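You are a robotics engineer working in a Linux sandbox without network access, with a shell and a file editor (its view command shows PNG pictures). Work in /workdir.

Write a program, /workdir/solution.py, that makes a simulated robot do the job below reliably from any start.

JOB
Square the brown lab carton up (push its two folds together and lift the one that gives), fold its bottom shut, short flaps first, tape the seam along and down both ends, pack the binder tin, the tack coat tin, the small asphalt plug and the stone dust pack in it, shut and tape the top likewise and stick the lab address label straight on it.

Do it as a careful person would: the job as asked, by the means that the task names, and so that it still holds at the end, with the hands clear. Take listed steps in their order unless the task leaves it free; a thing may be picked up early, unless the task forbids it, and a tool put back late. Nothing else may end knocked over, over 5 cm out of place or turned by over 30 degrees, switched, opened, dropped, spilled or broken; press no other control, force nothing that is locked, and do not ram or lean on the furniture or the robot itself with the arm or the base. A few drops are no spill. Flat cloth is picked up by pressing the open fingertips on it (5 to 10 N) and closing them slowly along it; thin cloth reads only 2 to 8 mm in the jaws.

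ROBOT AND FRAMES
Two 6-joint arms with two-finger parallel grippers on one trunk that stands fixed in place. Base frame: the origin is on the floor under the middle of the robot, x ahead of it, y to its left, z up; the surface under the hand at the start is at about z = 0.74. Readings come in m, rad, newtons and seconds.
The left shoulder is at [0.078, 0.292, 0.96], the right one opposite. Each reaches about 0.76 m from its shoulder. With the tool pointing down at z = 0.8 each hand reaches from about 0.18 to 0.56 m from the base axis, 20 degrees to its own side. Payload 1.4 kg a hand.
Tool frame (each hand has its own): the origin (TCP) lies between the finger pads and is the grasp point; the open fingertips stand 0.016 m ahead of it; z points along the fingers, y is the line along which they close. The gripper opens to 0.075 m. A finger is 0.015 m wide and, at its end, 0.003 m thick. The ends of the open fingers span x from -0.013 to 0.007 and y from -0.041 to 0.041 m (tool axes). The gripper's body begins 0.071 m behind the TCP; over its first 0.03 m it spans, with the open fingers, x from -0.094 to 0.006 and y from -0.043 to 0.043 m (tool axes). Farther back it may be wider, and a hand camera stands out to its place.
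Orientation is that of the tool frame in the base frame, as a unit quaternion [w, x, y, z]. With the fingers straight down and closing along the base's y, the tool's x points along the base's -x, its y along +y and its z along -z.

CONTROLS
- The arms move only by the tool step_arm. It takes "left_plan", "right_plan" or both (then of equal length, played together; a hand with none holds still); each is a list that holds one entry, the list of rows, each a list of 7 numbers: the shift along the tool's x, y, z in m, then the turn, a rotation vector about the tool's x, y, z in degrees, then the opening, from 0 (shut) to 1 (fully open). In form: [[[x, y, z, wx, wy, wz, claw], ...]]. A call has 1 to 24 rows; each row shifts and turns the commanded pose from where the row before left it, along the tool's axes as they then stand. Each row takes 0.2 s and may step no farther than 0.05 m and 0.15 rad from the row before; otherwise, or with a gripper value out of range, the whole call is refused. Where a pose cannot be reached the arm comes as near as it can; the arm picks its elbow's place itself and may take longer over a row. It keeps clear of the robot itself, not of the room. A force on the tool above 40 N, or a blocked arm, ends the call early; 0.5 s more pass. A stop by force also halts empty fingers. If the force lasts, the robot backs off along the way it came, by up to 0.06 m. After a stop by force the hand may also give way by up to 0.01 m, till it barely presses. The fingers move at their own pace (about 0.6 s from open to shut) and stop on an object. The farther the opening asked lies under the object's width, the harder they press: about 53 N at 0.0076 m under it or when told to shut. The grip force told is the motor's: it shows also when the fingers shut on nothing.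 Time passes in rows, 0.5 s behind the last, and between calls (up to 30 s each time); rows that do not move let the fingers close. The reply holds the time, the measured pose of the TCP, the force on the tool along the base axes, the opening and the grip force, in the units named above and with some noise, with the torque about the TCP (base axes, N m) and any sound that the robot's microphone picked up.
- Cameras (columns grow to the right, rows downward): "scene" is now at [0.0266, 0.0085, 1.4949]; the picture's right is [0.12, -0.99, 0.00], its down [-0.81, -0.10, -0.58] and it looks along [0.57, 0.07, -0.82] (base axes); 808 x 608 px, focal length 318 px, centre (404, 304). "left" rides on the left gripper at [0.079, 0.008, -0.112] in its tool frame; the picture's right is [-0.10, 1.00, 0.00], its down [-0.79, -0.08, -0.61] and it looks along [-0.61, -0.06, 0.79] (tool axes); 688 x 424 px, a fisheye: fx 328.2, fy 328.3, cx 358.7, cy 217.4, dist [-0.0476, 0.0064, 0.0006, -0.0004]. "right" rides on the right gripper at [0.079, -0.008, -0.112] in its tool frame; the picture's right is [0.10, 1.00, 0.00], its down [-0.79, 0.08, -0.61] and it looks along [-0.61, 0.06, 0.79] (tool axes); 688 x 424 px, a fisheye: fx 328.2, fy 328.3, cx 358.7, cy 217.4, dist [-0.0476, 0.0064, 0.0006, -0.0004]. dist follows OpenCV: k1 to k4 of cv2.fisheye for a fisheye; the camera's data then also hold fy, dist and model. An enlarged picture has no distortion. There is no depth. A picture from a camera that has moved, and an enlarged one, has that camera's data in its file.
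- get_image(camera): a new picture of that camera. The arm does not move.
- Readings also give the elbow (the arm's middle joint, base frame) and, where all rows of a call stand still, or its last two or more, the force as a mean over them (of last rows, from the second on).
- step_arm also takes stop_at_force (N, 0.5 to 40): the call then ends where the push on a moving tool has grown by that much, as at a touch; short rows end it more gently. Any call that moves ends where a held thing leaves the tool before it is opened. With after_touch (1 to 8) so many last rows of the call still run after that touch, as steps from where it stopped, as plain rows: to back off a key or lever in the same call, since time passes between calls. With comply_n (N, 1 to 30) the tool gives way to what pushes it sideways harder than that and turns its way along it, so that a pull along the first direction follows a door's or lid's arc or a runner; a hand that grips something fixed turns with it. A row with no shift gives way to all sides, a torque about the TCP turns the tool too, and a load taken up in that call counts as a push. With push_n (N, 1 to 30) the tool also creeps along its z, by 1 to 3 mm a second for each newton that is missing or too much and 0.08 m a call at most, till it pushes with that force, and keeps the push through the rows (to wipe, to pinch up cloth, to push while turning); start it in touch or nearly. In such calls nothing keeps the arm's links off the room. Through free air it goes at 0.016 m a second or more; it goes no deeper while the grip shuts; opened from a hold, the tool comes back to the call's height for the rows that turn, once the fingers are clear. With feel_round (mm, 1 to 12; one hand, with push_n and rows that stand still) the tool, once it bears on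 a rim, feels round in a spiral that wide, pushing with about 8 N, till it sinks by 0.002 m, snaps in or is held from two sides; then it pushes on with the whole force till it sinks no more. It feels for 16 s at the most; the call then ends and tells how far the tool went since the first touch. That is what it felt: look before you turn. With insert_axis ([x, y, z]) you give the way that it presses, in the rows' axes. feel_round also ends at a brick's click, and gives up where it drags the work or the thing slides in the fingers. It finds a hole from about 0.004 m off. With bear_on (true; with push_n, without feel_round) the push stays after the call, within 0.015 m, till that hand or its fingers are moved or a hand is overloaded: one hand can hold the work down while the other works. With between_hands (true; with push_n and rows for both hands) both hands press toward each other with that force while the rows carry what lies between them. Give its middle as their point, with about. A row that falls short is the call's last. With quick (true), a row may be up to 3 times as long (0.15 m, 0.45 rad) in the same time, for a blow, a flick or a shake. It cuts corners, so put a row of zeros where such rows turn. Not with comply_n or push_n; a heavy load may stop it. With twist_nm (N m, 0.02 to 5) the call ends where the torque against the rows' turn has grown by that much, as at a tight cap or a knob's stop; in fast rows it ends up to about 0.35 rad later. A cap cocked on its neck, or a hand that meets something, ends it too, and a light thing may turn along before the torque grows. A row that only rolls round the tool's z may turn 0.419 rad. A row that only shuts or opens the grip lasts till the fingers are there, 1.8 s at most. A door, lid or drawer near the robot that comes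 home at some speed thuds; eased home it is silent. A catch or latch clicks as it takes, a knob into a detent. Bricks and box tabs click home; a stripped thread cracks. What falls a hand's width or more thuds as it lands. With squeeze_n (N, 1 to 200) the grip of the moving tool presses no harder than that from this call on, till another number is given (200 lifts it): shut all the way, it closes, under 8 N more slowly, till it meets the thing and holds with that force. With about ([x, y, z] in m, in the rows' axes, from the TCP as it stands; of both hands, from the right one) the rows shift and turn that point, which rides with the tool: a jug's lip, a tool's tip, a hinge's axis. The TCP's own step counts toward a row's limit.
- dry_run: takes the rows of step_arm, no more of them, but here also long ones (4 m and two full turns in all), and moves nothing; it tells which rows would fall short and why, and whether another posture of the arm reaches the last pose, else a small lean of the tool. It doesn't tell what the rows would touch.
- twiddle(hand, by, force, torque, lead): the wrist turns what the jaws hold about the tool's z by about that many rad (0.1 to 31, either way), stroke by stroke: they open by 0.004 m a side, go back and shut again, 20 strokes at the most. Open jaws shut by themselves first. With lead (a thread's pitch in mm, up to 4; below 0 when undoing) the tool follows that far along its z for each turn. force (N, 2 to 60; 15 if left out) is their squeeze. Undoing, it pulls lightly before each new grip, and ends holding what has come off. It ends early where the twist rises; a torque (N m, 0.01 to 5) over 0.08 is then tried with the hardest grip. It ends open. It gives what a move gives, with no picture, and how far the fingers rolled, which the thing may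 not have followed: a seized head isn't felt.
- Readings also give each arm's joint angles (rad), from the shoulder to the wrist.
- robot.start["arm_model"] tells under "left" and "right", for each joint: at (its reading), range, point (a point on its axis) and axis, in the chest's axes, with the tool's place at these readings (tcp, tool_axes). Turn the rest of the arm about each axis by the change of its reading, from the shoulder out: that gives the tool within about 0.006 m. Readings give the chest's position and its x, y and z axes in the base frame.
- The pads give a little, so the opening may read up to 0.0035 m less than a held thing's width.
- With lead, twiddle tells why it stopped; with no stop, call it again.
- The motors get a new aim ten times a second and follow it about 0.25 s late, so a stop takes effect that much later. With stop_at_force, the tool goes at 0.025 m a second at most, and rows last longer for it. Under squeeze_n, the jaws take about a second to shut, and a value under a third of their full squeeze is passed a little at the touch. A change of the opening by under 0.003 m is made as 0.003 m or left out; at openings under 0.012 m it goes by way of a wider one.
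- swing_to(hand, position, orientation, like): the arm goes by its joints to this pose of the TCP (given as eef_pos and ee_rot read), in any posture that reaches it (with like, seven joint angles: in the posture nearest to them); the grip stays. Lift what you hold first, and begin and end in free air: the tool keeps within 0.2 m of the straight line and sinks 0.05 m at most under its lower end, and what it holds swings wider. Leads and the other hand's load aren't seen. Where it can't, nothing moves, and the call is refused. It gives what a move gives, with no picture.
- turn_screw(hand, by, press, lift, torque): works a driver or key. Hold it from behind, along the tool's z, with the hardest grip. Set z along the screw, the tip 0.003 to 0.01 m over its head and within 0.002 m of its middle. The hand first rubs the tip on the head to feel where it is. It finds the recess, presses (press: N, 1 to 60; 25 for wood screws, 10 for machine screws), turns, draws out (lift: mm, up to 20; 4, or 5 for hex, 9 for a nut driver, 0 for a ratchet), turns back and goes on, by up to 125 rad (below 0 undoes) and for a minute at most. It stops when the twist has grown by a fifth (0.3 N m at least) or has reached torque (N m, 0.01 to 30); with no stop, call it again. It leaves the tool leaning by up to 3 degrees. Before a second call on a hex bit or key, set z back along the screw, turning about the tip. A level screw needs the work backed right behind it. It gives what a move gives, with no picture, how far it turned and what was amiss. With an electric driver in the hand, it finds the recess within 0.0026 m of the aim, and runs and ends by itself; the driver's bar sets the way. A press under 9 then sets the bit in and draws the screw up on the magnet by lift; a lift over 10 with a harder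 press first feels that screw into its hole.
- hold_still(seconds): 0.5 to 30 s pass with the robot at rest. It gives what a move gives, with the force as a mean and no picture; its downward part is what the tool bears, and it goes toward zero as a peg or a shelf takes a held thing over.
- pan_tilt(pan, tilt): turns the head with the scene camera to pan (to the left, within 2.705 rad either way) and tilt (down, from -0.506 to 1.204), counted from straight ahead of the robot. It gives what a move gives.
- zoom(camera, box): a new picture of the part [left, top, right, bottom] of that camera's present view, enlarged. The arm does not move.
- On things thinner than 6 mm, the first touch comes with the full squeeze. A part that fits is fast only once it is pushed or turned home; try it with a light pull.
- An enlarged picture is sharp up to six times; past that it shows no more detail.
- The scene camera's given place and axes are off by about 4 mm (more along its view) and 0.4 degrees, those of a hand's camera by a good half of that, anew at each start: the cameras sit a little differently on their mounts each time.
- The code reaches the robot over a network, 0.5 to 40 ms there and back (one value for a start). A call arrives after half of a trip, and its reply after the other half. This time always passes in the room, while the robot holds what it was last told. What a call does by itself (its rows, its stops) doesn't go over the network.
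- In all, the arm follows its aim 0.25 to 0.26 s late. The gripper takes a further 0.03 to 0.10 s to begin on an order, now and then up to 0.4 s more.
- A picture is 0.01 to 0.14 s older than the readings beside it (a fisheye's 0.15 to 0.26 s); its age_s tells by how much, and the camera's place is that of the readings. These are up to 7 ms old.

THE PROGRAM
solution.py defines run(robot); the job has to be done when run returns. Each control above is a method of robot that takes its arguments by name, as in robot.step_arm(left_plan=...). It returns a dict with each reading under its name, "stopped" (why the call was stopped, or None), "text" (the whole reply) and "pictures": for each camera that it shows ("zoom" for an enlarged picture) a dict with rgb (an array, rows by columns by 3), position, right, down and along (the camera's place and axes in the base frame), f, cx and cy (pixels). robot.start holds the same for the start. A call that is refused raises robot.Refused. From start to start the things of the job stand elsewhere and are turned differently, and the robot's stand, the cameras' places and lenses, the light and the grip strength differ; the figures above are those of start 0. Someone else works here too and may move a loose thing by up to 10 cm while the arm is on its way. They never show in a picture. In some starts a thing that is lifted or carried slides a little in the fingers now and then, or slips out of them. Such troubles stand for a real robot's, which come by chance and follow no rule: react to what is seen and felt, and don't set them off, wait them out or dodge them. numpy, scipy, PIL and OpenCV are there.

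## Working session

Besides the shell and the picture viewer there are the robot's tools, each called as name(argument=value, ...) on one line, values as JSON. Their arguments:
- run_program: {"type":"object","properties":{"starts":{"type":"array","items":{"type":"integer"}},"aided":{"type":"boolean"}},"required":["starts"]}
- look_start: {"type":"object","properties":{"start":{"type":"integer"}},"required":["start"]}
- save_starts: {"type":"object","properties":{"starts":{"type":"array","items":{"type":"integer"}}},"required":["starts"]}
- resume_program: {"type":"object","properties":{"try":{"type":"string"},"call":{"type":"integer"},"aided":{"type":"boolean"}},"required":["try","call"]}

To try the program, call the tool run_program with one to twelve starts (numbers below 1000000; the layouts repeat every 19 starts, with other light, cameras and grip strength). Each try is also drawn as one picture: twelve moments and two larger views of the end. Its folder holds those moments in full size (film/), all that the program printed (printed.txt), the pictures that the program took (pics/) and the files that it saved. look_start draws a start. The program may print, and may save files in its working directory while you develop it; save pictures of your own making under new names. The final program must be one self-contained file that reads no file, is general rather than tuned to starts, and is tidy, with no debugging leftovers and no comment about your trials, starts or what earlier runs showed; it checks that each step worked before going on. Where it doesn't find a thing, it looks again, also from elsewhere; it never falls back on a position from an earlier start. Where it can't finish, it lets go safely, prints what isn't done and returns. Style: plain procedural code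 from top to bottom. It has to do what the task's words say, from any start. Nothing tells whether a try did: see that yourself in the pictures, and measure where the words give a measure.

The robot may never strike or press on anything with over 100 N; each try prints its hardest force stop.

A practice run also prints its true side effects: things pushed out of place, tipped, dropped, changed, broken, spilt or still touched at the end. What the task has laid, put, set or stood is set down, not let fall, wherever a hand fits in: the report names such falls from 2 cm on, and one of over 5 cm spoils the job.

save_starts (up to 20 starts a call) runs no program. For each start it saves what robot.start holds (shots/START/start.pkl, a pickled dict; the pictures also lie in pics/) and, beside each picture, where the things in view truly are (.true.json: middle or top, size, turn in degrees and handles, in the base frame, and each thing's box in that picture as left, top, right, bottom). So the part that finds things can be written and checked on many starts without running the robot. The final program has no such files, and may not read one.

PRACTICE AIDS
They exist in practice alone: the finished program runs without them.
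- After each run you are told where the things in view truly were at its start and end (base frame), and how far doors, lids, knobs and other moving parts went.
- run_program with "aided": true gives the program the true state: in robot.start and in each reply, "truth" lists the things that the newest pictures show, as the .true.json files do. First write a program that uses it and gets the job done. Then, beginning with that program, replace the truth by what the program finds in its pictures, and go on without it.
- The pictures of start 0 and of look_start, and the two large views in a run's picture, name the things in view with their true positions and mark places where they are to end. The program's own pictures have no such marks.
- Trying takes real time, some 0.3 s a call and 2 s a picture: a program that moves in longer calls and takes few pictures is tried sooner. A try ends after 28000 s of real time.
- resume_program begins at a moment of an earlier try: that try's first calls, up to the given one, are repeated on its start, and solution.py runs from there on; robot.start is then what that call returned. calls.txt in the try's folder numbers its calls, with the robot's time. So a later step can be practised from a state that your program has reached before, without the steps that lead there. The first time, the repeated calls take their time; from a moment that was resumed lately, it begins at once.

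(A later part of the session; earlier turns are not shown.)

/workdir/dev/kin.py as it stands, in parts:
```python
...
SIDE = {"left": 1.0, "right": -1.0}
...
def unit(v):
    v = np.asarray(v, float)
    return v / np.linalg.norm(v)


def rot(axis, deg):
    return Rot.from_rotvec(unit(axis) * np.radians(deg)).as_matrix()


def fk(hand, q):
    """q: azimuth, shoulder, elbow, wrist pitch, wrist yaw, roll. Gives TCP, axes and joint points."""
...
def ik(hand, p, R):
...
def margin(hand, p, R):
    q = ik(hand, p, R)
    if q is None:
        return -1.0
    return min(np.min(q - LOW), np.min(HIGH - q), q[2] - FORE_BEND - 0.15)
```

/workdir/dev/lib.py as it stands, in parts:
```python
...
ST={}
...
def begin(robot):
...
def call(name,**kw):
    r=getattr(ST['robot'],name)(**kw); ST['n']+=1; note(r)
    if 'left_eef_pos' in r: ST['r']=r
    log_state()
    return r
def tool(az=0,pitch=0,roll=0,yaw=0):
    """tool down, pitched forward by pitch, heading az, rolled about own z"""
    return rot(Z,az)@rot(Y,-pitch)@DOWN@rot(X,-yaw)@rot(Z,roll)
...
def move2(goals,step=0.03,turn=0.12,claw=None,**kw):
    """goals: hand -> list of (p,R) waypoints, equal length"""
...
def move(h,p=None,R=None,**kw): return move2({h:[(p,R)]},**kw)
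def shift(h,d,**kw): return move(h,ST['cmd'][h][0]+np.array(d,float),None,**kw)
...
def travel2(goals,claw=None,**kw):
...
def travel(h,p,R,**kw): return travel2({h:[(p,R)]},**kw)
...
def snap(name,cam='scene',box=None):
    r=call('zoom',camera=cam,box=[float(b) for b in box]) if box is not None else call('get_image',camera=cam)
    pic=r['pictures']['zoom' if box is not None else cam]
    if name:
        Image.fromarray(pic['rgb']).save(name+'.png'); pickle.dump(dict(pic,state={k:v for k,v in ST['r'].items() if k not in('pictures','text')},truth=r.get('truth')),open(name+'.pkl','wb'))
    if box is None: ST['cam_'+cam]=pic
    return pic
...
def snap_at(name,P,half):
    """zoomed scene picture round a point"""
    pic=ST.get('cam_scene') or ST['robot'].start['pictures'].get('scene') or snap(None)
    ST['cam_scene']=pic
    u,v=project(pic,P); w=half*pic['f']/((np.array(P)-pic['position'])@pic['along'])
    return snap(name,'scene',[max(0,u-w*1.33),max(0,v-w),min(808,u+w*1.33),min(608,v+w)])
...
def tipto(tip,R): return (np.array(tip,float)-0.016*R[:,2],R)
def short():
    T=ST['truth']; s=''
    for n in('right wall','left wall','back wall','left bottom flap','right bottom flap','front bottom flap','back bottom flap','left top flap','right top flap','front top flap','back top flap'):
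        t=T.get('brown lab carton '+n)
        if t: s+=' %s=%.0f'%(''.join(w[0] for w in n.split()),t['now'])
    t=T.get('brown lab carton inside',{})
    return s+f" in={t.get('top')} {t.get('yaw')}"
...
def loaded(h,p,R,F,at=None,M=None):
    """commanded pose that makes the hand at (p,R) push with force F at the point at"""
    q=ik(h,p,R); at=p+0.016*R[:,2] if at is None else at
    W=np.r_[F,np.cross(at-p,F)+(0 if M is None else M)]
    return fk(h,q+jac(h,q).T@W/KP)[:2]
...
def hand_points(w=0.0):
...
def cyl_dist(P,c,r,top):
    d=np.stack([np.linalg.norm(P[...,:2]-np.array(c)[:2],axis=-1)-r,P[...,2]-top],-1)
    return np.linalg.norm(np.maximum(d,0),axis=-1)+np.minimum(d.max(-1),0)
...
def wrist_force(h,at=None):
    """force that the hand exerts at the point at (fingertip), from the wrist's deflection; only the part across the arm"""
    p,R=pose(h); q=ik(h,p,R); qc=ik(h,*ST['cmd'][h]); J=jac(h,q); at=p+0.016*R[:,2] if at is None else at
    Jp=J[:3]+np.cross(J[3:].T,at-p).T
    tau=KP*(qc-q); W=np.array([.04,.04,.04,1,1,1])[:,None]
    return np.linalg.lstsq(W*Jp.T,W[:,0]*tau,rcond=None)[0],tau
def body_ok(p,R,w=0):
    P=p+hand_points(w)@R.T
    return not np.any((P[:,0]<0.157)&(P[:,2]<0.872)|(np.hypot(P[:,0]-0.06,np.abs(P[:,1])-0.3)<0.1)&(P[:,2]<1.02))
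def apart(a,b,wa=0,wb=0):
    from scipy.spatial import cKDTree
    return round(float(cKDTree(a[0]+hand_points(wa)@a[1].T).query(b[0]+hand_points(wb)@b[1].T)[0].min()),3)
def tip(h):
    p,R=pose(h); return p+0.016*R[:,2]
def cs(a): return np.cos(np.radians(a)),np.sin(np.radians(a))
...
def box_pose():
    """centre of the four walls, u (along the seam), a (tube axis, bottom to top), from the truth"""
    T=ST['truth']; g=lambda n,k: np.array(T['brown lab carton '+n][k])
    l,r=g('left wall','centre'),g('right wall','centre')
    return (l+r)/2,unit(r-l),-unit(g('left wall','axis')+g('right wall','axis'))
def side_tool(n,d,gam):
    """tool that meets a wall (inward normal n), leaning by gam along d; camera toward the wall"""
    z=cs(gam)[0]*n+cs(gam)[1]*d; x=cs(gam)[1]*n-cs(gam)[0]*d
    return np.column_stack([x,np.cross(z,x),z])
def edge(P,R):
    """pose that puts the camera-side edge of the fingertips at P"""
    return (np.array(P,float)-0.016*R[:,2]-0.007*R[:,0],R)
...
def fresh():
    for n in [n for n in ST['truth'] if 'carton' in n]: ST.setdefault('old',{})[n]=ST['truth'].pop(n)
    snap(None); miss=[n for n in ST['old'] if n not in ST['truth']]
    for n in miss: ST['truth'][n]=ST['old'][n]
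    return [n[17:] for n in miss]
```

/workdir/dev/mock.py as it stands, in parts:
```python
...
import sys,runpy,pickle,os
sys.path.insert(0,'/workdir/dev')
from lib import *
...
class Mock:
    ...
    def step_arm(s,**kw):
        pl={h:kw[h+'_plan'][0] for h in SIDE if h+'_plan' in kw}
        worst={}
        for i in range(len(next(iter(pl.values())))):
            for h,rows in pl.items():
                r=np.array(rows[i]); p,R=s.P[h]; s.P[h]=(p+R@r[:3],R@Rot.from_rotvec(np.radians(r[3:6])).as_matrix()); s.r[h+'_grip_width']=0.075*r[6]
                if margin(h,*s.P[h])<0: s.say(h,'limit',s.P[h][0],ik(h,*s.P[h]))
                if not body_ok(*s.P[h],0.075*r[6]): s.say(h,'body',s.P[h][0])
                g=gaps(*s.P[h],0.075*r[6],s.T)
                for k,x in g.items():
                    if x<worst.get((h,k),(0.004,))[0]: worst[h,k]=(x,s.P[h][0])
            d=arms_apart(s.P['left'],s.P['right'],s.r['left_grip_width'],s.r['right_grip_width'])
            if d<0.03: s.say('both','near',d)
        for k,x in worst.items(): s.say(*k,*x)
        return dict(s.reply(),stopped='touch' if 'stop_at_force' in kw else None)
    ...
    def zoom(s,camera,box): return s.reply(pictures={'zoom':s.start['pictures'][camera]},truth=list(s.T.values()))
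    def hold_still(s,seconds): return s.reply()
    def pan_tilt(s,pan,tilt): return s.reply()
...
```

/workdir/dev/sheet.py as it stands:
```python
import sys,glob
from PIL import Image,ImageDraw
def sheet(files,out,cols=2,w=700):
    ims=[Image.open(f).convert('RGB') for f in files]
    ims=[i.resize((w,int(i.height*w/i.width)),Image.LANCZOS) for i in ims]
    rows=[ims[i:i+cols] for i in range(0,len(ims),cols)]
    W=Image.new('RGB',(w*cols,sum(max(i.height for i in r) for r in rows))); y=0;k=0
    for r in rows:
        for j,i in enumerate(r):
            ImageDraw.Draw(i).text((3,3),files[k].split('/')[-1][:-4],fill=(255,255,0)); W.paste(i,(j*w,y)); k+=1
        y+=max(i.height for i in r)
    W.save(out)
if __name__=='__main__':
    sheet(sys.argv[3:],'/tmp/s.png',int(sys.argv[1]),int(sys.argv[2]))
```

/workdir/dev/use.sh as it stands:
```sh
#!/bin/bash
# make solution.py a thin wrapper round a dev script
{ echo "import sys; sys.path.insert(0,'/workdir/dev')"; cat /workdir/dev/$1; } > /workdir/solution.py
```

```bash
cd /workdir; python3 - <<'E'
s=open('dev/lib.py').read()
i=s.index('def body_ok'); j=s.index('def apart')
s=s[:i]+'''def body_gap(h,p,R,w=0):
    q=ik(h,p,R)
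    if q is None: return -1
    H=p+hand_points(w)@R.T; s,e,wr,c=fk(h,q)[2]; d=unit(e-s); t=np.clip((H-s)@d,0,0.264)
    return min(np.maximum(H[:,0]-0.145,H[:,2]-0.86).min()-0.015,np.linalg.norm(H-s-t[:,None]*d,axis=1).min()-0.045,
               cyl_dist(H,(0.06,0.3*SIDE[h]),0.06,0.96).min(),np.hypot(H[:,0],H[:,1]).min()-0.05,min(np.hypot(*wr[:2]),np.hypot(*c[:2]))-0.095)
'''+s[j:]
s+='''
def squeeze_pose(h,c,u,phi,out=0.0,f=0,gam=42):
    n=u*SIDE[h]; R=side_tool(n,-cs(phi)[0]*Z+cs(phi)[1]*np.cross(Z,u),gam); P=c-n*(0.129+out)
    return loaded(h,*edge(P,R),f*n,at=P) if f else edge(P,R)
def carry(xy,yaw,phi=20):
    fresh(); c,u,a=box_pose(); u=unit(u*[1,1,0])
    if u[1]>0: u=-u
    y0=np.degrees(np.arctan2(u[1],u[0])); c1=np.array([*xy,c[2]]); U=lambda y:np.array([*cs(y),0])
    travel2({h:[squeeze_pose(h,c+0.05*Z,u,phi,0.06),squeeze_pose(h,c,u,phi,0.02)] for h in SIDE},claw=1)
    W=[(c,y0,0,0),(c,y0,0,12),(c+0.02*Z,y0,0,12)]+[(c+(c1-c)*s+0.02*Z,y0+(yaw-y0)*s,0,12) for s in np.linspace(0,1,6)[1:]]+[(c1,yaw,0,12),(c1,yaw,0,0),(c1,yaw,0.03,0),(c1+0.04*Z,yaw,0.06,0)]
    move2({h:[squeeze_pose(h,p,U(y),phi,o,f) for p,y,o,f in W] for h in SIDE},step=0.008)
'''
open('dev/lib.py','w').write(s)
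s=open('dev/mock.py').read()
s=s.replace("if not body_ok(*s.P[h],0.075*r[6]):","if -1<body_gap(h,*s.P[h],0.075*r[6])<0:")
open('dev/mock.py','w').write(s)
E
sed -i '1a import sys' /dev/null; tail -n +2 runs/048_start9/solution.py > /tmp/t48.py; python3 dev/mock.py /tmp/t48.py 046_start9 298 2>&1 | grep -E "MOCK|Error|Trace|!!" | grep -v near| head -3
cat > dev/e24.py <<'E'
from lib import *
def run(robot):
    begin(robot); N={'left':-Y,'right':Y}
    move2({h:[(ST['cmd'][h][0]+0.03*Z-0.09*N[h],None)] for h in N})
    carry([0.42,-0.02],-90); travel('left',[0.3,0.4,1.0],tool(0)); print(fresh(),box_pose())
    T=ST['truth']
    def rep(tag):
        snap(None); g=lambda n: T['brown lab carton '+n]['now']
        print(tag,ST['r']['time'],'short',g('left bottom flap'),g('right bottom flap'),'long',g('front bottom flap'),g('back bottom flap'),g('left wall'),*box_pose()[:2],wrist_force('right')[0].round(1),tip('right'),ST['r']['stopped'] or '')
    for name,sg in(('near',1),('far',-1)):
        c,u,a=box_pose(); u=unit(u*[1,1,0]); v=np.cross(Z,u); yaw=np.degrees(np.arctan2(u[1],u[0]))
        if ST['r']['time']<1: c=np.array([0.42,-0.02,0.876]); u=-Y; v=X; yaw=-90
        n=sg*v; H=c+0.051*Z-0.087*n
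        def hp(th,f=0,up=0):
            pitch=0 if sg>0 else np.interp(th,[30,70],[35,12])
            R=rot(v,45)@tool(yaw+90,pitch)
            e=cs(th)[0]*Z+cs(th)[1]*n; out=-cs(th)[0]*n+cs(th)[1]*Z
            k=np.interp(th,[45,80],[1,0])
            Q=np.array([-0.028,0,-0.006]) if sg>0 else np.array([0.011,0,-0.012])
            Q=k*Q+(1-k)*np.array([0,0,0.016]); P=H+(0.066+0.019*k)*e+0.004*out+up*Z
            b=min(15+th*0.3,90-th); F=f*(-cs(b)[0]*Z+cs(b)[1]*n)
            return loaded('right',P-R@Q,R,F,at=P)
        def arc(a,b,f): move2({'right':[hp(t,f) for t in np.linspace(a,b,int(abs(b-a)/10)+2)[1:]]},step=0.01)
        p,R=hp(0,up=0.035)
        travel2({'right':[(p+0.16*u,R),(p+0.08*u,R),(p,R)]},claw=0); rep(name)
        move('right',*hp(0,up=0.0),step=0.008); rep('touch'); snap_at(name+'0',c+0.05*Z,0.25)
        move('right',*hp(0,7),step=0.008); rep(0)
        for a,b in((0,15),(15,30),(30,45),(45,60),(60,75),(75,90)):
            arc(a,b,9); rep(b)
            if b==45: snap_at(name+'1',c+0.05*Z,0.25)
        move('right',*hp(90,14)); call('hold_still',seconds=6); rep('held'); snap_at(name+'2',c+0.05*Z,0.25)
        move('right',*hp(90,0)); move('right',*hp(90,0,0.07),step=0.015); shift('right',0.12*u+0.02*Z); rep('back')
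E
dev/use.sh e24.py; python3 dev/mock.py dev/e24.py 046_start9 298 2>&1 | grep -E "MOCK|Error|Trace|!!" | head -30
```

```text
   MOCK call 3 left body [0.2273 0.1738 1.0049]sed: couldn't edit /dev/null: not a regular file
```

resume_program(try="046_start9", call=193, aided=true)

```text
start 9: the program ran to its end; ended at 372 s after 64 calls; force stops 0; side effects: none; picture: runs/050_start9/film.png
truly, at the start (base frame, m): binder tin middle [0.692, 0.063, 0.758], turned -178.0 degrees; brown lab carton inside top [0.415, 0.135, 0.828], turned -90.0 degrees; tack coat tin middle [0.658, -0.103, 0.758], turned 163.0 degrees; small asphalt plug middle [0.718, -0.337, 0.759], turned -10.0 degrees; stone dust pack middle [0.635, 0.306, 0.757], turned -151.0 degrees; lab address label middle [0.455, 0.38, 0.815], turned -90.0 degrees; brown lab carton back bottom flap middle [0.366, -0.035, 0.752], turned to 0.0 degrees (shut 90.0, open 0.0); brown lab carton back wall middle [0.46, -0.035, 0.752], turned to 178.0 degrees (shut 90.0, open 0.0); brown lab carton left bottom flap middle [0.37, 0.175, 0.749], turned to 0.0 degrees (shut 90.0, open 0.0); brown lab carton front bottom flap middle [0.366, 0.135, 0.742], turned to 0.0 degrees (shut 90.0, open 0.0); brown lab carton left wall middle [0.46, 0.175, 0.749], turned to 2.0 degrees (shut 90.0, open 0.0); label feeder middle [0.481, 0.38, 0.777], turned -90.0 degrees; brown lab carton back top flap middle [0.554, -0.035, 0.752], turned to 0.0 degrees (shut 90.0, open 0.0); red tape gun middle [0.466, -0.271, 0.769], turned 10.0 degrees; brown lab carton left top flap middle [0.55, 0.175, 0.749], turned to 0.0 degrees (shut 90.0, open 0.0); brown lab carton front top flap middle [0.554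, 0.135, 0.742], turned to 0.0 degrees (shut 90.0, open 0.0)
truly, at the end (base frame, m): brown lab carton middle [0.303, -0.063, 0.876], turned -87.0 degrees; binder tin middle [0.692, 0.063, 0.758], turned -178.0 degrees; brown lab carton inside top [0.39, -0.058, 0.921], turned -87.0 degrees; tack coat tin middle [0.658, -0.103, 0.758], turned 163.0 degrees; small asphalt plug middle [0.718, -0.337, 0.759], turned -10.0 degrees; stone dust pack middle [0.635, 0.306, 0.757], turned -151.0 degrees; lab address label middle [0.455, 0.38, 0.815], turned -90.0 degrees; brown lab carton back bottom flap middle [0.461, -0.06, 0.968], turned to 20.5 degrees (shut 90.0, open 0.0); brown lab carton right bottom flap middle [0.396, -0.146, 0.912], turned to 105.0 degrees (shut 90.0, open 0.0); brown lab carton back wall middle [0.477, -0.059, 0.876], turned to 92.2 degrees (shut 90.0, open 0.0); brown lab carton right wall middle [0.397, -0.187, 0.876], turned to 87.8 degrees (shut 90.0, open 0.0); brown lab carton front bottom flap middle [0.33, -0.061, 0.961], turned to 39.3 degrees (shut 90.0, open 0.0); brown lab carton left bottom flap middle [0.383, 0.024, 0.914], turned to 102.5 degrees (shut 90.0, open 0.0); brown lab carton back top flap middle [0.475, -0.059, 0.783], turned to 1.5 degrees (shut 90.0, open 0.0); brown lab carton right top flap middle [0.397, -0.187, 0.787], turned to 0.0 degrees (shut 90.0, open 0.0); label feeder middle [0.481, 0.38, 0.777], turned -90.0 degrees
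truly, parts that move: brown lab carton back bottom flap turns from 90 (shut) to 0 (open) degrees: 0 at the start, 0 to 44.1 on the way, 20.5 at the end; brown lab carton back wall turns from 90 (shut) to 0 (open) degrees: 178 at the start, 87.8 to 178 on the way, 92.2 at the end; brown lab carton left bottom flap turns from 90 (shut) to 0 (open) degrees: 0 at the start, 0 to 102.9 on the way, 102.5 at the end; brown lab carton front bottom flap turns from 90 (shut) to 0 (open) degrees: 0 at the start, 0 to 69.5 on the way, 39.3 at the end; brown lab carton left wall turns from 90 (shut) to 0 (open) degrees: 2 at the start, 2 to 92.2 on the way, 87.8 at the end; brown lab carton back top flap turns from 90 (shut) to 0 (open) degrees: 0 at the start, -2.5 to 4.5 on the way, 1.5 at the end; brown lab carton left top flap turns from 90 (shut) to 0 (open) degrees: 0 at the start, 0 to 0 on the way, -0 at the end; brown lab carton front top flap turns from 90 (shut) to 0 (open) degrees: 0 at the start, -3.6 to 0 on the way, -1.1 at the end
016   0.876 ] [ 0.0039 -1.      0.    ] [ 0.   0.4 -8.3] [ 0.3536 -0.0016  0.9906] 
45 328.7 short 102.8 105.4 long 54.0 0.0 89.1 [ 0.427 -0.016  0.876] [ 0. -1.  0.] [ 0.3 -1.7 -5. ] [ 0.3706 -0.0042  0.9663] 
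60 330.4 short 102.8 105.3 long 58.3 0.0 92.2 [ 0.457 -0.019  0.876] [-0.0948 -0.9955  0.    ] [ 1.3 -0.3 -5.9] [ 0.3917 -0.0116  0.9545] 
75 331.6 short 102.7 105.3 long 62.7 0.0 92.2 [ 0.465 -0.02   0.876] [-0.1104 -0.9939  0.    ] [ 1.3 -0.2 -7.9] [ 0.3925 -0.0147  0.9468] 
90 332.8 short 102.7 105.3 long 67.9 0.0 92.2 [ 0.466 -0.02   0.876] [-0.1104 -0.9939  0.    ] [  1.    0.8 -10.8] [ 0.3865 -0.0142  0.941 ] 
held 340.1 short 102.7 105.3 long 69.5 0.0 92.2 [ 0.467  -0.0205  0.876 ] [-0.11   -0.9939  0.    ] [  1.3   0.8 -15.2] [ 0.384  -0.0153  0.9374] 
back 344.8 short 102.7 105.3 long 39.7 0.0 88.1 [ 0.4835 -0.026   0.876 ] [ 0.0118 -0.9999  0.    ] [-0.2 -1.   1. ] [ 0.3965 -0.1379  1.0189] 
far 347.6 short 102.7 105.3 long 39.7 0.0 88.1 [ 0.4835 -0.026   0.876 ] [ 0.0118 -0.9999  0.    ] [-0.4 -0.2 -0.6] [ 0.5969 -0.0126  1.0368] 
touch 349.3 short 102.7 105.3 long 39.7 -0.0 88.0 [ 0.484  -0.0255  0.877 ] [ 0.0158 -0.9999  0.    ] [-0.   0.3 -1.3] [ 0.6008 -0.0104  1.0118] 
0 351.9 short 102.7 105.3 long 39.7 1.1 88.0 [ 0.482  -0.0255  0.876 ] [ 0.0158 -0.9999  0.    ] [-0.4  0.4 -7.5] [ 0.5949 -0.009   1.0073] 
15 353.5 short 102.7 105.3 long 39.6 12.5 88.0 [ 0.477  -0.0255  0.876 ] [ 0.0158 -0.9999  0.    ] [-1.   0.3 -9.4] [ 0.5722 -0.0091  1.0052] 
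30 354.9 short 102.7 105.3 long 39.6 38.8 88.0 [ 0.481  -0.0255  0.876 ] [ 0.0158 -0.9999  0.    ] [-0.5  0.9 -8.4] [ 0.5406 -0.0089  0.9875] 
45 355.9 short 102.6 105.1 long 39.3 42.1 87.7 [ 0.4565 -0.027   0.876 ] [ 0.059  -0.9983  0.    ] [-2.8 -0.1 -6.3] [ 0.5189 -0.0077  0.9683] 
60 357.5 short 102.6 105.1 long 39.3 41.9 87.7 [ 0.442  -0.0395  0.876 ] [ 0.1817 -0.9834  0.    ] [-2.8  0.9 -7.6] [ 0.503  -0.0129  0.9654] 
75 358.5 short 102.6 105.1 long 39.3 44.1 87.7 [ 0.438  -0.0475  0.876 ] [ 0.2601 -0.9656  0.    ] [-1.   1.1 -9.3] [ 0.498  -0.0169  0.9623] 
90 359.5 short 102.5 105.0 long 39.3 22.2 87.9 [ 0.3875 -0.061   0.876 ] [ 0.0511 -0.9987  0.    ] [ 0.9  1.5 -4.9] [ 0.4887 -0.0361  0.9089] 
held 367.1 short 102.5 105.0 long 39.3 22.1 87.9 [ 0.3885 -0.061   0.876 ] [ 0.0511 -0.9987  0.    ] [ 0.5  1.6 -9.3] [ 0.4892 -0.0376  0.9059] 
back 371.8 short 102.5 105.0 long 39.3 20.5 87.8 [ 0.39   -0.0605  0.876 ] [ 0.0553 -0.9985  0.    ] [-1.  -0.5 -0.1] [ 0.5043 -0.1441  1.0225]
```

```bash
cd /workdir; head -8 runs/050_start9/printed.txt; python3 dev/sheet.py 3 560 runs/050_start9/{near0,near1,near2,far0,far1,far2}.png
```

```text
['left bottom flap', 'left wall', 'left top flap'] (array([ 0.419 , -0.0185,  0.876 ]), array([ 0.0079, -1.    ,  0.    ]), array([-0., -0., -1.]))
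near 321.0 short 102.9 105.5 long -0.0 0.0 90.5 [ 0.419  -0.0185  0.876 ] [ 0.0079 -1.      0.    ] [ 0.1  0.6 -0.4] [ 0.297  -0.0052  1.0304] 
touch 322.7 short 102.8 105.4 long 1.2 0.0 89.1 [ 0.42  -0.016  0.876] [ 0.0079 -1.      0.    ] [-0.4  2.  -3.6] [ 0.3015 -0.0002  1.0097] 
0 324.5 short 102.8 105.4 long 1.8 0.0 89.0 [ 0.42  -0.016  0.876] [ 0.0079 -1.      0.    ] [ 0.1  2.2 -9.4] [ 0.3022 -0.0005  1.0072] 
15 325.9 short 102.8 105.4 long 14.4 0.0 89.0 [ 0.4235 -0.016   0.876 ] [ 0.0039 -1.      0.    ] [  0.2   1.8 -10.4] [ 0.3265 -0.0018  1.0031] 
30 327.3 short 102.8 105.4 long 35.0 0.0 89.0 [ 0.4225 -0.016   0.876 ] [ 0.0039 -1.      0.    ] [ 0.   0.4 -8.3] [ 0.3536 -0.0016  0.9906] 
45 328.7 short 102.8 105.4 long 54.0 0.0 89.1 [ 0.427 -0.016  0.876] [ 0. -1.  0.] [ 0.3 -1.7 -5. ] [ 0.3706 -0.0042  0.9663] 
60 330.4 short 102.8 105.3 long 58.3 0.0 92.2 [ 0.457 -0.019  0.876] [-0.0948 -0.9955  0.    ] [ 1.3 -0.3 -5.9] [ 0.3917 -0.0116  0.9545] 
```

View /tmp/s.png

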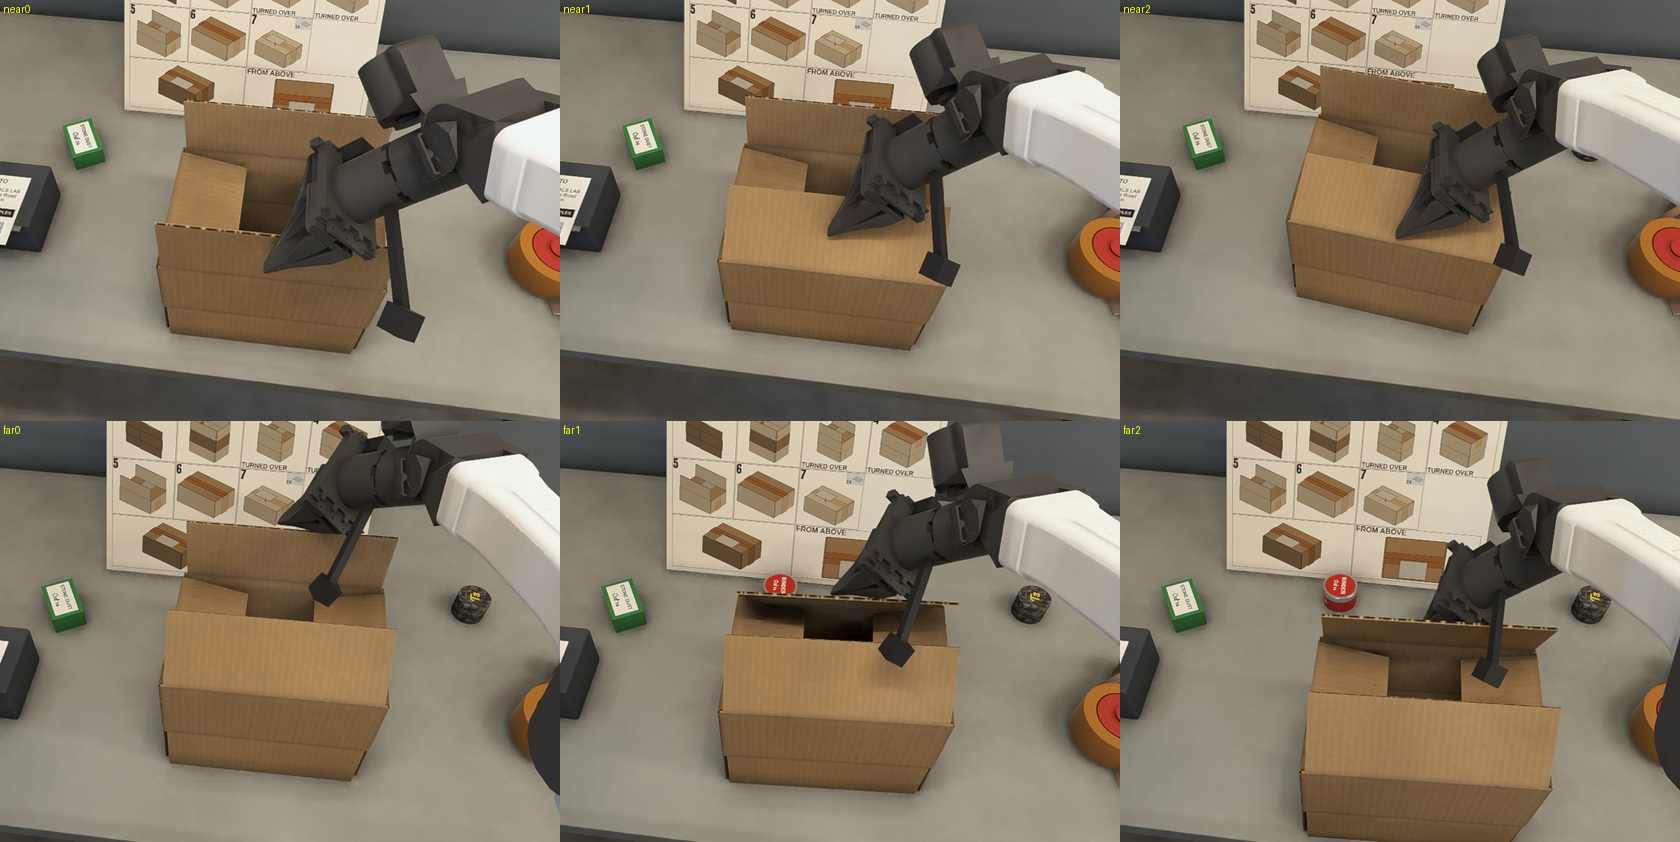

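```bash
cd /workdir; cat > /tmp/env.py <<'E'
import sys; sys.path.insert(0,'/workdir/dev')
from lib import *
import cv2
im=np.full((1000,1500,3),255,np.uint8); S=1500
cases=[(45,0,0,0),(52,0,0,0),(52,-10,0,0),(45,-20,0,0),(45,35,0,0),(52,25,0,0),(52,35,0,0),(45,45,0,0),(60,0,-45,0),(60,20,45,0),(70,-10,-60,0),(75,10,-90,0)]
for k,(lean,pitch,roll,w) in enumerate(cases):
    R=rot(X,lean)@tool(0,pitch,roll); P=(hand_points(w)-[0,0,0.016])@R.T
    o=np.array([190+375*(k%4),250+330*(k//4)])
    for p in P:
        cv2.circle(im,(int(o[0]+p[0]*S),int(o[1]-p[2]*S)),2,(0,0,255) if -p[1]<0.125 else (200,200,200),-1)
    cv2.line(im,(o[0]-180,o[1]),(o[0]+180,o[1]),(0,160,0)); cv2.putText(im,f'{lean} {pitch} {roll}',(o[0]-180,o[1]+40),0,0.7,(0,0,0),2)
    m=[round(margin('right',*tipto([x,0,z],R)),2) for x,z in((0.31,1.0),(0.39,0.93),(0.52,1.0),(0.45,0.93))]
    cv2.putText(im,' '.join(map(str,m)),(o[0]-180,o[1]+65),0,0.6,(0,0,0),1)
cv2.imwrite('/tmp/s.png',im)
E
python3 /tmp/env.py
```

```text
(no output)
```

View /tmp/s.png

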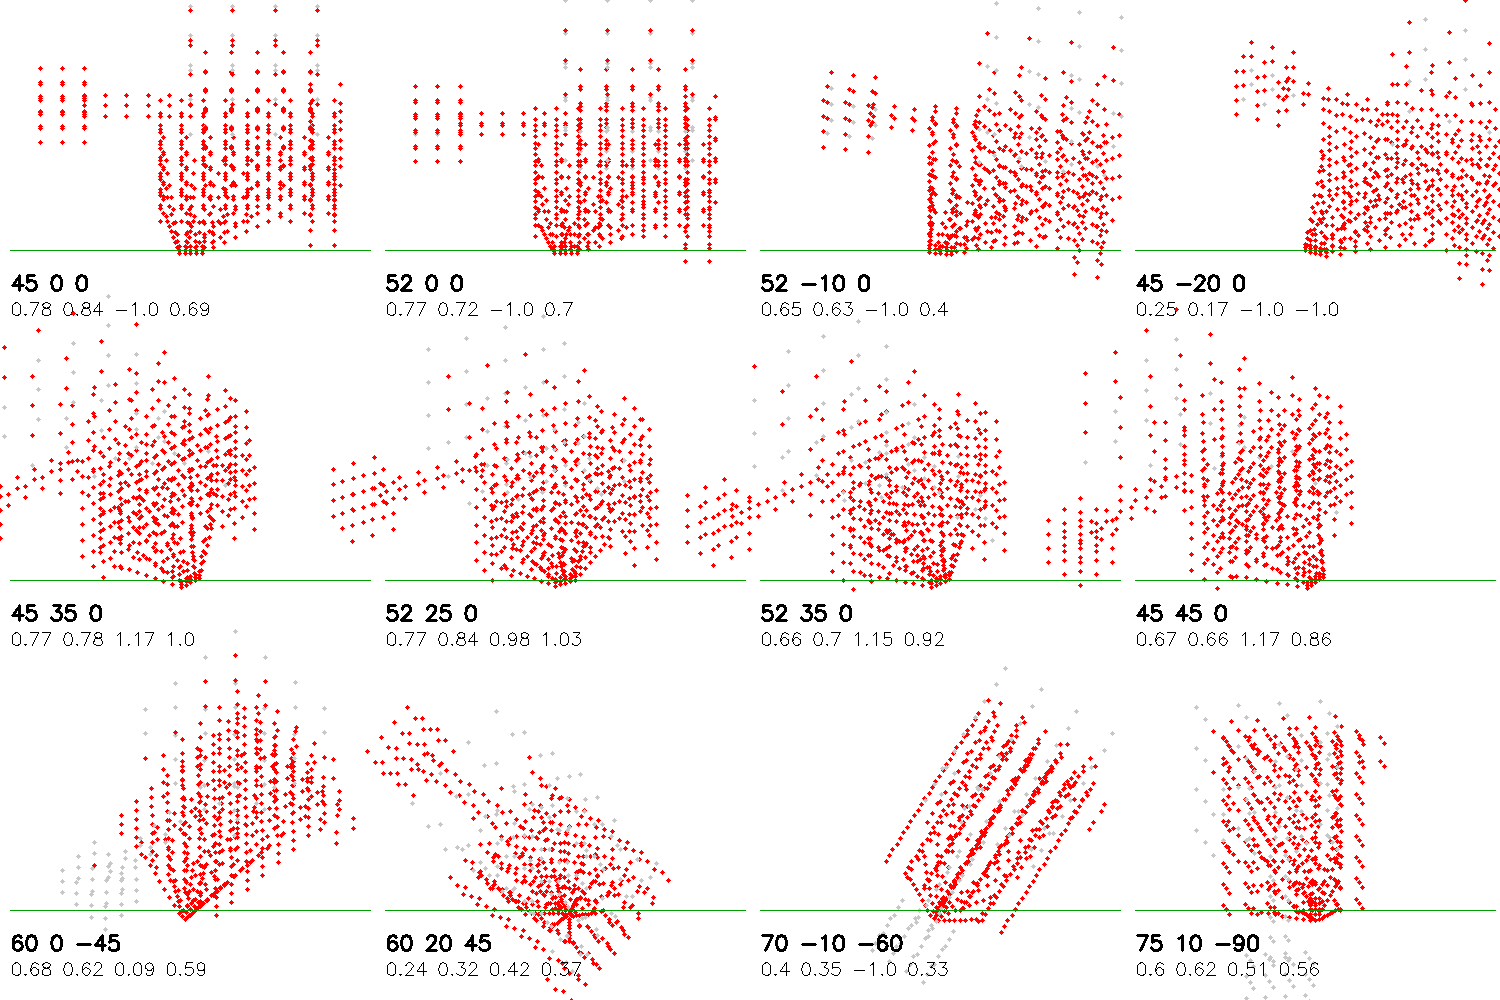

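```bash
cd /workdir; sed -n '194,208p' runs/050_start9/calls.txt | tr '\n' ';'; cat > dev/e25.py <<'E'
from lib import *
def run(robot):
    begin(robot); travel('right',[0.3,-0.4,1.0],tool(0)); print(fresh(),box_pose())
    T=ST['truth']; h='left'
    def rep(tag):
        snap(None); g=lambda n: T['brown lab carton '+n]['now']; c,u,a=box_pose()
        print(tag,ST['r']['time'],'long',g('front bottom flap'),g('back bottom flap'),g('right wall'),c,round(np.degrees(np.arctan2(u[1],u[0])),1),wrist_force(h)[0].round(1),tip(h),ST['r']['stopped'] or '')
    for name,sg in(('near',1),('far',-1)):
        c,u,a=box_pose(); u=unit(u*[1,1,0]); v=np.cross(Z,u); yaw=np.degrees(np.arctan2(u[1],u[0]))
        n=sg*v; H=c+0.051*Z-0.087*n; R=rot(v,-47)@tool(yaw+90,-12 if sg>0 else 35)
        def hp(th,f=0,up=0):
            e=cs(th)[0]*Z+cs(th)[1]*n
            P=H+0.085*e+up*Z+0.015*u; b=min(8,90-th); F=f*(-cs(b)[0]*Z+cs(b)[1]*n)
            Q=np.array([-0.02,0.005,0.003]) if sg>0 else np.array([0.01,0.012,-0.012])
            return loaded(h,P-R@Q,R,F,at=P)
        def arc(a,b,f): move2({h:[hp(t,f) for t in np.linspace(a,b,int(abs(b-a)/10)+2)[1:]]},step=0.01)
        p,_=hp(0,up=0.03)
        travel2({h:[(p-0.17*u,R),(p-0.08*u,R),(p,R)]},claw=0); rep(name)
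        move(h,*hp(0,up=0.0),step=0.008); rep('touch'); snap_at(name+'0',c+0.05*Z,0.25)
        move(h,*hp(0,7),step=0.008); rep(0)
        for a,b in((0,15),(15,30),(30,45),(45,60),(60,75),(75,90)):
            arc(a,b,9); rep(b)
            if b==60: snap_at(name+'1',c+0.05*Z,0.25)
        move(h,*hp(90,16)); call('hold_still',seconds=6); rep('held'); snap_at(name+'2',c+0.05*Z,0.25)
        move(h,*hp(90,0)); move2({h:[hp(t,0,0.01) for t in(80,70,60,50,40)]},step=0.015); shift(h,0.02*Z); shift(h,-0.17*u); rep('back')
    c,u,a=box_pose(); u=unit(u*[1,1,0]); v=np.cross(Z,u)
    R=side_tool(u,-Z,60)@rot(Z,180); P=c+0.055*Z-0.05*u
    travel2({h:[tipto(P+0.07*Z-0.1*u,R),tipto(P+0.06*Z,R)]},claw=1); rep('over')
    for z,f in((0.035,0),(0.03,10),(0.015,14),(0,16),(0,22)):
        move(h,*loaded(h,*tipto(P+z*Z,R),-f*Z),step=0.008); rep((z,f))
    snap_at('hold',c+0.05*Z,0.25)
E
dev/use.sh e25.py; python3 dev/mock.py dev/e25.py 050_start9 319 2>&1 | grep -E "MOCK|Error|Trace|!!" | head -30
```

```text
194 298.6 s step_arm;195 298.6 s get_image;196 304.0 s step_arm;197 304.8 s step_arm;198 310.1 s step_arm;199 313.7 s step_arm;200 317.0 s step_arm;201 317.1 s get_image;202 321.0 s step_arm;203 321.1 s get_image;204 322.7 s step_arm;205 322.8 s get_image;206 322.8 s zoom;207 324.5 s step_arm;208 324.5 s get_image;  !! limit left [0.3543 0.1837 0.987 ] [-0.0378  0.568   1.3312  1.6257 -0.768   0.3343]
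   MOCK call 3 left limit [0.3448 0.2653 0.9845] [ 0.1033  0.397   1.4423  1.5417 -0.48    0.3359]
   MOCK call 30 left limit [0.4015 0.1207 0.9671] [-0.1775  0.7789  1.0493  1.5623 -0.8116  0.1456]
```

```bash
cd /workdir; python3 - <<'E'
s=open('dev/e25.py').read()
s=s.replace("-12 if sg>0","-6 if sg>0").replace("rot(v,-47)","rot(v,-50)")
s=s.replace("[(p-0.17*u,R),(p-0.08*u,R),(p,R)]","[(p-0.17*u,RW),(p-0.08*u,RW),(p,R)]").replace("        p,_=hp(0,up=0.03)","        p,_=hp(0,up=0.03); RW=rot(v,-50)@tool(yaw+90,10 if sg>0 else 35)")
s=s.replace("shift(h,0.02*Z); shift(h,-0.17*u)","shift(h,0.02*Z); move(h,ST['cmd'][h][0]-0.17*u,RW)")
open('dev/e25.py','w').write(s)
E
dev/use.sh e25.py; python3 dev/mock.py dev/e25.py 050_start9 319 2>&1 | grep -E "MOCK|Error|Trace|!!" | head -30
```

```text
(no output)
```

resume_program(try="050_start9", call=201, aided=true)

```text
start 9: the program ran to its end; ended at 390 s after 73 calls; force stops 0; side effects: lc carton back bottom is still touched; lc carton front bottom is still touched; picture: runs/051_start9/film.png
truly, at the start (base frame, m): binder tin middle [0.692, 0.063, 0.758], turned -178.0 degrees; brown lab carton inside top [0.415, 0.135, 0.828], turned -90.0 degrees; tack coat tin middle [0.658, -0.103, 0.758], turned 163.0 degrees; small asphalt plug middle [0.718, -0.337, 0.759], turned -10.0 degrees; stone dust pack middle [0.635, 0.306, 0.757], turned -151.0 degrees; lab address label middle [0.455, 0.38, 0.815], turned -90.0 degrees; brown lab carton back bottom flap middle [0.366, -0.035, 0.752], turned to 0.0 degrees (shut 90.0, open 0.0); brown lab carton back wall middle [0.46, -0.035, 0.752], turned to 178.0 degrees (shut 90.0, open 0.0); brown lab carton left bottom flap middle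 [0.37, 0.175, 0.749], turned to 0.0 degrees (shut 90.0, open 0.0); brown lab carton front bottom flap middle [0.366, 0.135, 0.742], turned to 0.0 degrees (shut 90.0, open 0.0); brown lab carton left wall middle [0.46, 0.175, 0.749], turned to 2.0 degrees (shut 90.0, open 0.0); label feeder middle [0.481, 0.38, 0.777], turned -90.0 degrees; brown lab carton back top flap middle [0.554, -0.035, 0.752], turned to 0.0 degrees (shut 90.0, open 0.0); red tape gun middle [0.466, -0.271, 0.769], turned 10.0 degrees; brown lab carton left top flap middle [0.55, 0.175, 0.749], turned to 0.0 degrees (shut 90.0, open 0.0); brown lab carton front top flap middle [0.554, 0.135, 0.742], turned to 0.0 degrees (shut 90.0, open 0.0)
truly, at the end (base frame, m): brown lab carton middle [0.298, -0.07, 0.876], turned -89.0 degrees; binder tin middle [0.692, 0.063, 0.758], turned -178.0 degrees; brown lab carton inside top [0.385, -0.069, 0.921], turned -89.0 degrees; tack coat tin middle [0.658, -0.103, 0.758], turned 163.0 degrees; small asphalt plug middle [0.718, -0.337, 0.759], turned -10.0 degrees; stone dust pack middle [0.635, 0.306, 0.757], turned -151.0 degrees; lab address label middle [0.455, 0.38, 0.815], turned -90.0 degrees; brown lab carton left bottom flap middle [0.382, 0.012, 0.914], turned to 102.6 degrees (shut 90.0, open 0.0); brown lab carton left wall middle [0.384, 0.054, 0.876], turned to 87.7 degrees (shut 90.0, open 0.0); brown lab carton front bottom flap middle [0.341, -0.07, 0.927], turned to 90.6 degrees (shut 90.0, open 0.0); brown lab carton back bottom flap middle [0.428, -0.076, 0.927], turned to 90.6 degrees (shut 90.0, open 0.0); brown lab carton left top flap middle [0.384, 0.054, 0.786], turned to -0.0 degrees (shut 90.0, open 0.0); brown lab carton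 back wall middle [0.472, -0.075, 0.876], turned to 92.3 degrees (shut 90.0, open 0.0); brown lab carton front top flap middle [0.3, -0.07, 0.783], turned to 2.3 degrees (shut 90.0, open 0.0); brown lab carton right bottom flap middle [0.387, -0.158, 0.912], turned to 105.3 degrees (shut 90.0, open 0.0); brown lab carton right wall middle [0.386, -0.2, 0.877], turned to 87.7 degrees (shut 90.0, open 0.0)
truly, parts that move: brown lab carton back bottom flap turns from 90 (shut) to 0 (open) degrees: 0 at the start, 0 to 90.6 on the way, 90.6 at the end; brown lab carton back wall turns from 90 (shut) to 0 (open) degrees: 178 at the start, 88.8 to 178 on the way, 92.3 at the end; brown lab carton left bottom flap turns from 90 (shut) to 0 (open) degrees: 0 at the start, 0 to 102.9 on the way, 102.6 at the end; brown lab carton front bottom flap turns from 90 (shut) to 0 (open) degrees: 0 at the start, 0 to 91.1 on the way, 90.6 at the end; brown lab carton left wall turns from 90 (shut) to 0 (open) degrees: 2 at the start, 2 to 91.2 on the way, 87.7 at the end; brown lab carton back top flap turns from 90 (shut) to 0 (open) degrees: 0 at the start, -3.2 to 2.9 on the way, -1.3 at the end; brown lab carton left top flap turns from 90 (shut) to 0 (open) degrees: 0 at the start, 0 to 0 on the way, -0 at the end; brown lab carton front top flap turns from 90 (shut) to 0 (open) degrees: 0 at the start, -2.5 to 3.2 on the way, 2.3 at the end
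g 17.6 0.0 91.2 [ 0.424 -0.019  0.876] -90.0 [  1.7  -2.1 -11. ] [ 0.347  -0.0442  1.006 ] 
45 331.5 long 48.7 0.0 91.2 [ 0.4175 -0.019   0.876 ] -90.2 [-0.1  0.9 -8.6] [ 0.3773 -0.046   0.9813] 
60 332.9 long 68.0 0.0 90.8 [ 0.4225 -0.019   0.876 ] -89.8 [ 1.3  1.  -6.2] [ 0.3803 -0.0412  0.9512] 
75 334.7 long 90.9 0.0 90.8 [ 0.4225 -0.019   0.876 ] -89.8 [ 1.6  0.8 -6. ] [ 0.3881 -0.041   0.9301] 
90 336.1 long 90.9 0.0 90.8 [ 0.422 -0.019  0.876] -89.5 [ 0.5 -1.3 -9.6] [ 0.3905 -0.0456  0.9286] 
held 343.6 long 91.1 0.0 90.7 [ 0.422 -0.019  0.876] -89.5 [ -0.7  -1.4 -16.1] [ 0.3905 -0.0447  0.9265] 
back 349.4 long 53.5 0.0 90.6 [ 0.4215 -0.019   0.876 ] -89.8 [-0.1  1.7  1.2] [0.3717 0.1249 1.0143] 
far 352.2 long 53.5 0.0 90.6 [ 0.4215 -0.019   0.876 ] -89.8 [0.5 0.4 0.2] [ 0.5342 -0.053   1.0363] 
touch 353.6 long 53.5 0.0 90.6 [ 0.4215 -0.019   0.876 ] -89.8 [ 1.3 -0.6 -0.1] [ 0.5341 -0.054   1.0103] 
0 356.4 long 53.5 0.4 90.6 [ 0.42  -0.019  0.876] -89.5 [ 0.2  0.1 -5.9] [ 0.531  -0.054   1.0043] 
15 358.1 long 53.5 8.8 90.6 [ 0.416 -0.019  0.876] -89.5 [-0.9  1.1 -7.3] [ 0.5143 -0.0541  1.0033] 
30 359.5 long 53.5 14.6 90.6 [ 0.412 -0.019  0.876] -89.5 [-1.7  1.2 -7.7] [ 0.5007 -0.0538  1.0022] 
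45 360.9 long 53.5 42.1 90.6 [ 0.417 -0.019  0.876] -89.5 [-0.  -0.5 -7.7] [ 0.472  -0.0542  0.9835] 
60 362.3 long 53.5 60.2 90.8 [ 0.4125 -0.019   0.876 ] -89.8 [-1.1  1.5 -6.4] [ 0.4599 -0.0528  0.9577] 
75 364.1 long 54.5 76.5 90.6 [ 0.411 -0.019  0.876] -89.5 [-0.6  0.4 -7.2] [ 0.4538 -0.0535  0.9441] 
90 365.5 long 60.8 80.7 90.0 [ 0.4095 -0.019   0.876 ] -88.9 [ 1.3 -2.  -9.7] [ 0.4591 -0.0543  0.9387] 
held 373.6 long 53.5 76.3 88.2 [ 0.407  -0.0195  0.876 ] -87.3 [ 0.6 -1.   0.4] [ 0.4617 -0.0571  0.9454] 
back 379.0 long 53.5 45.3 89.6 [ 0.3905 -0.017   0.876 ] -88.0 [ 3.3 -4.4  3.3] [0.4743 0.116  1.0071] 
over 383.2 long 53.4 48.9 87.7 [ 0.386 -0.073  0.876] -89.5 [ 2.1 -2.8  1.8] [0.3821 0.0384 0.9831] 
(0.035, 0) 384.6 long 53.9 63.6 87.7 [ 0.3875 -0.073   0.876 ] -89.3 [ 2.  -3.3  0.1] [0.3807 0.0377 0.9621] 
(0.03, 10) 386.4 long 69.3 79.3 87.7 [ 0.387 -0.073  0.876] -89.1 [ 1.  -1.6 -5.6] [0.3751 0.0443 0.9428] 
(0.015, 14) 387.8 long 87.5 90.6 87.7 [ 0.3865 -0.073   0.876 ] -88.9 [  0.9  -1.8 -10.6] [0.3728 0.0461 0.9289] 
(0, 16) 389.0 long 90.6 90.6 87.7 [ 0.387 -0.073  0.876] -89.1 [  1.2  -3.  -17.5] [0.3728 0.0462 0.9261] 
(0, 22) 390.2 long 90.6 90.6 87.7 [ 0.3865 -0.073   0.876 ] -88.9 [  0.5  -1.7 -21.6] [0.3689 0.047  0.9202]
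```

```bash
cd /workdir; tail -3 runs/051_start9/calls.txt; python3 dev/sheet.py 3 560 runs/051_start9/{near0,near1,far0,far1,far2,hold}.png
```

```text
272 390.2 s step_arm
273 390.3 s get_image
274 390.3 s zoom
```

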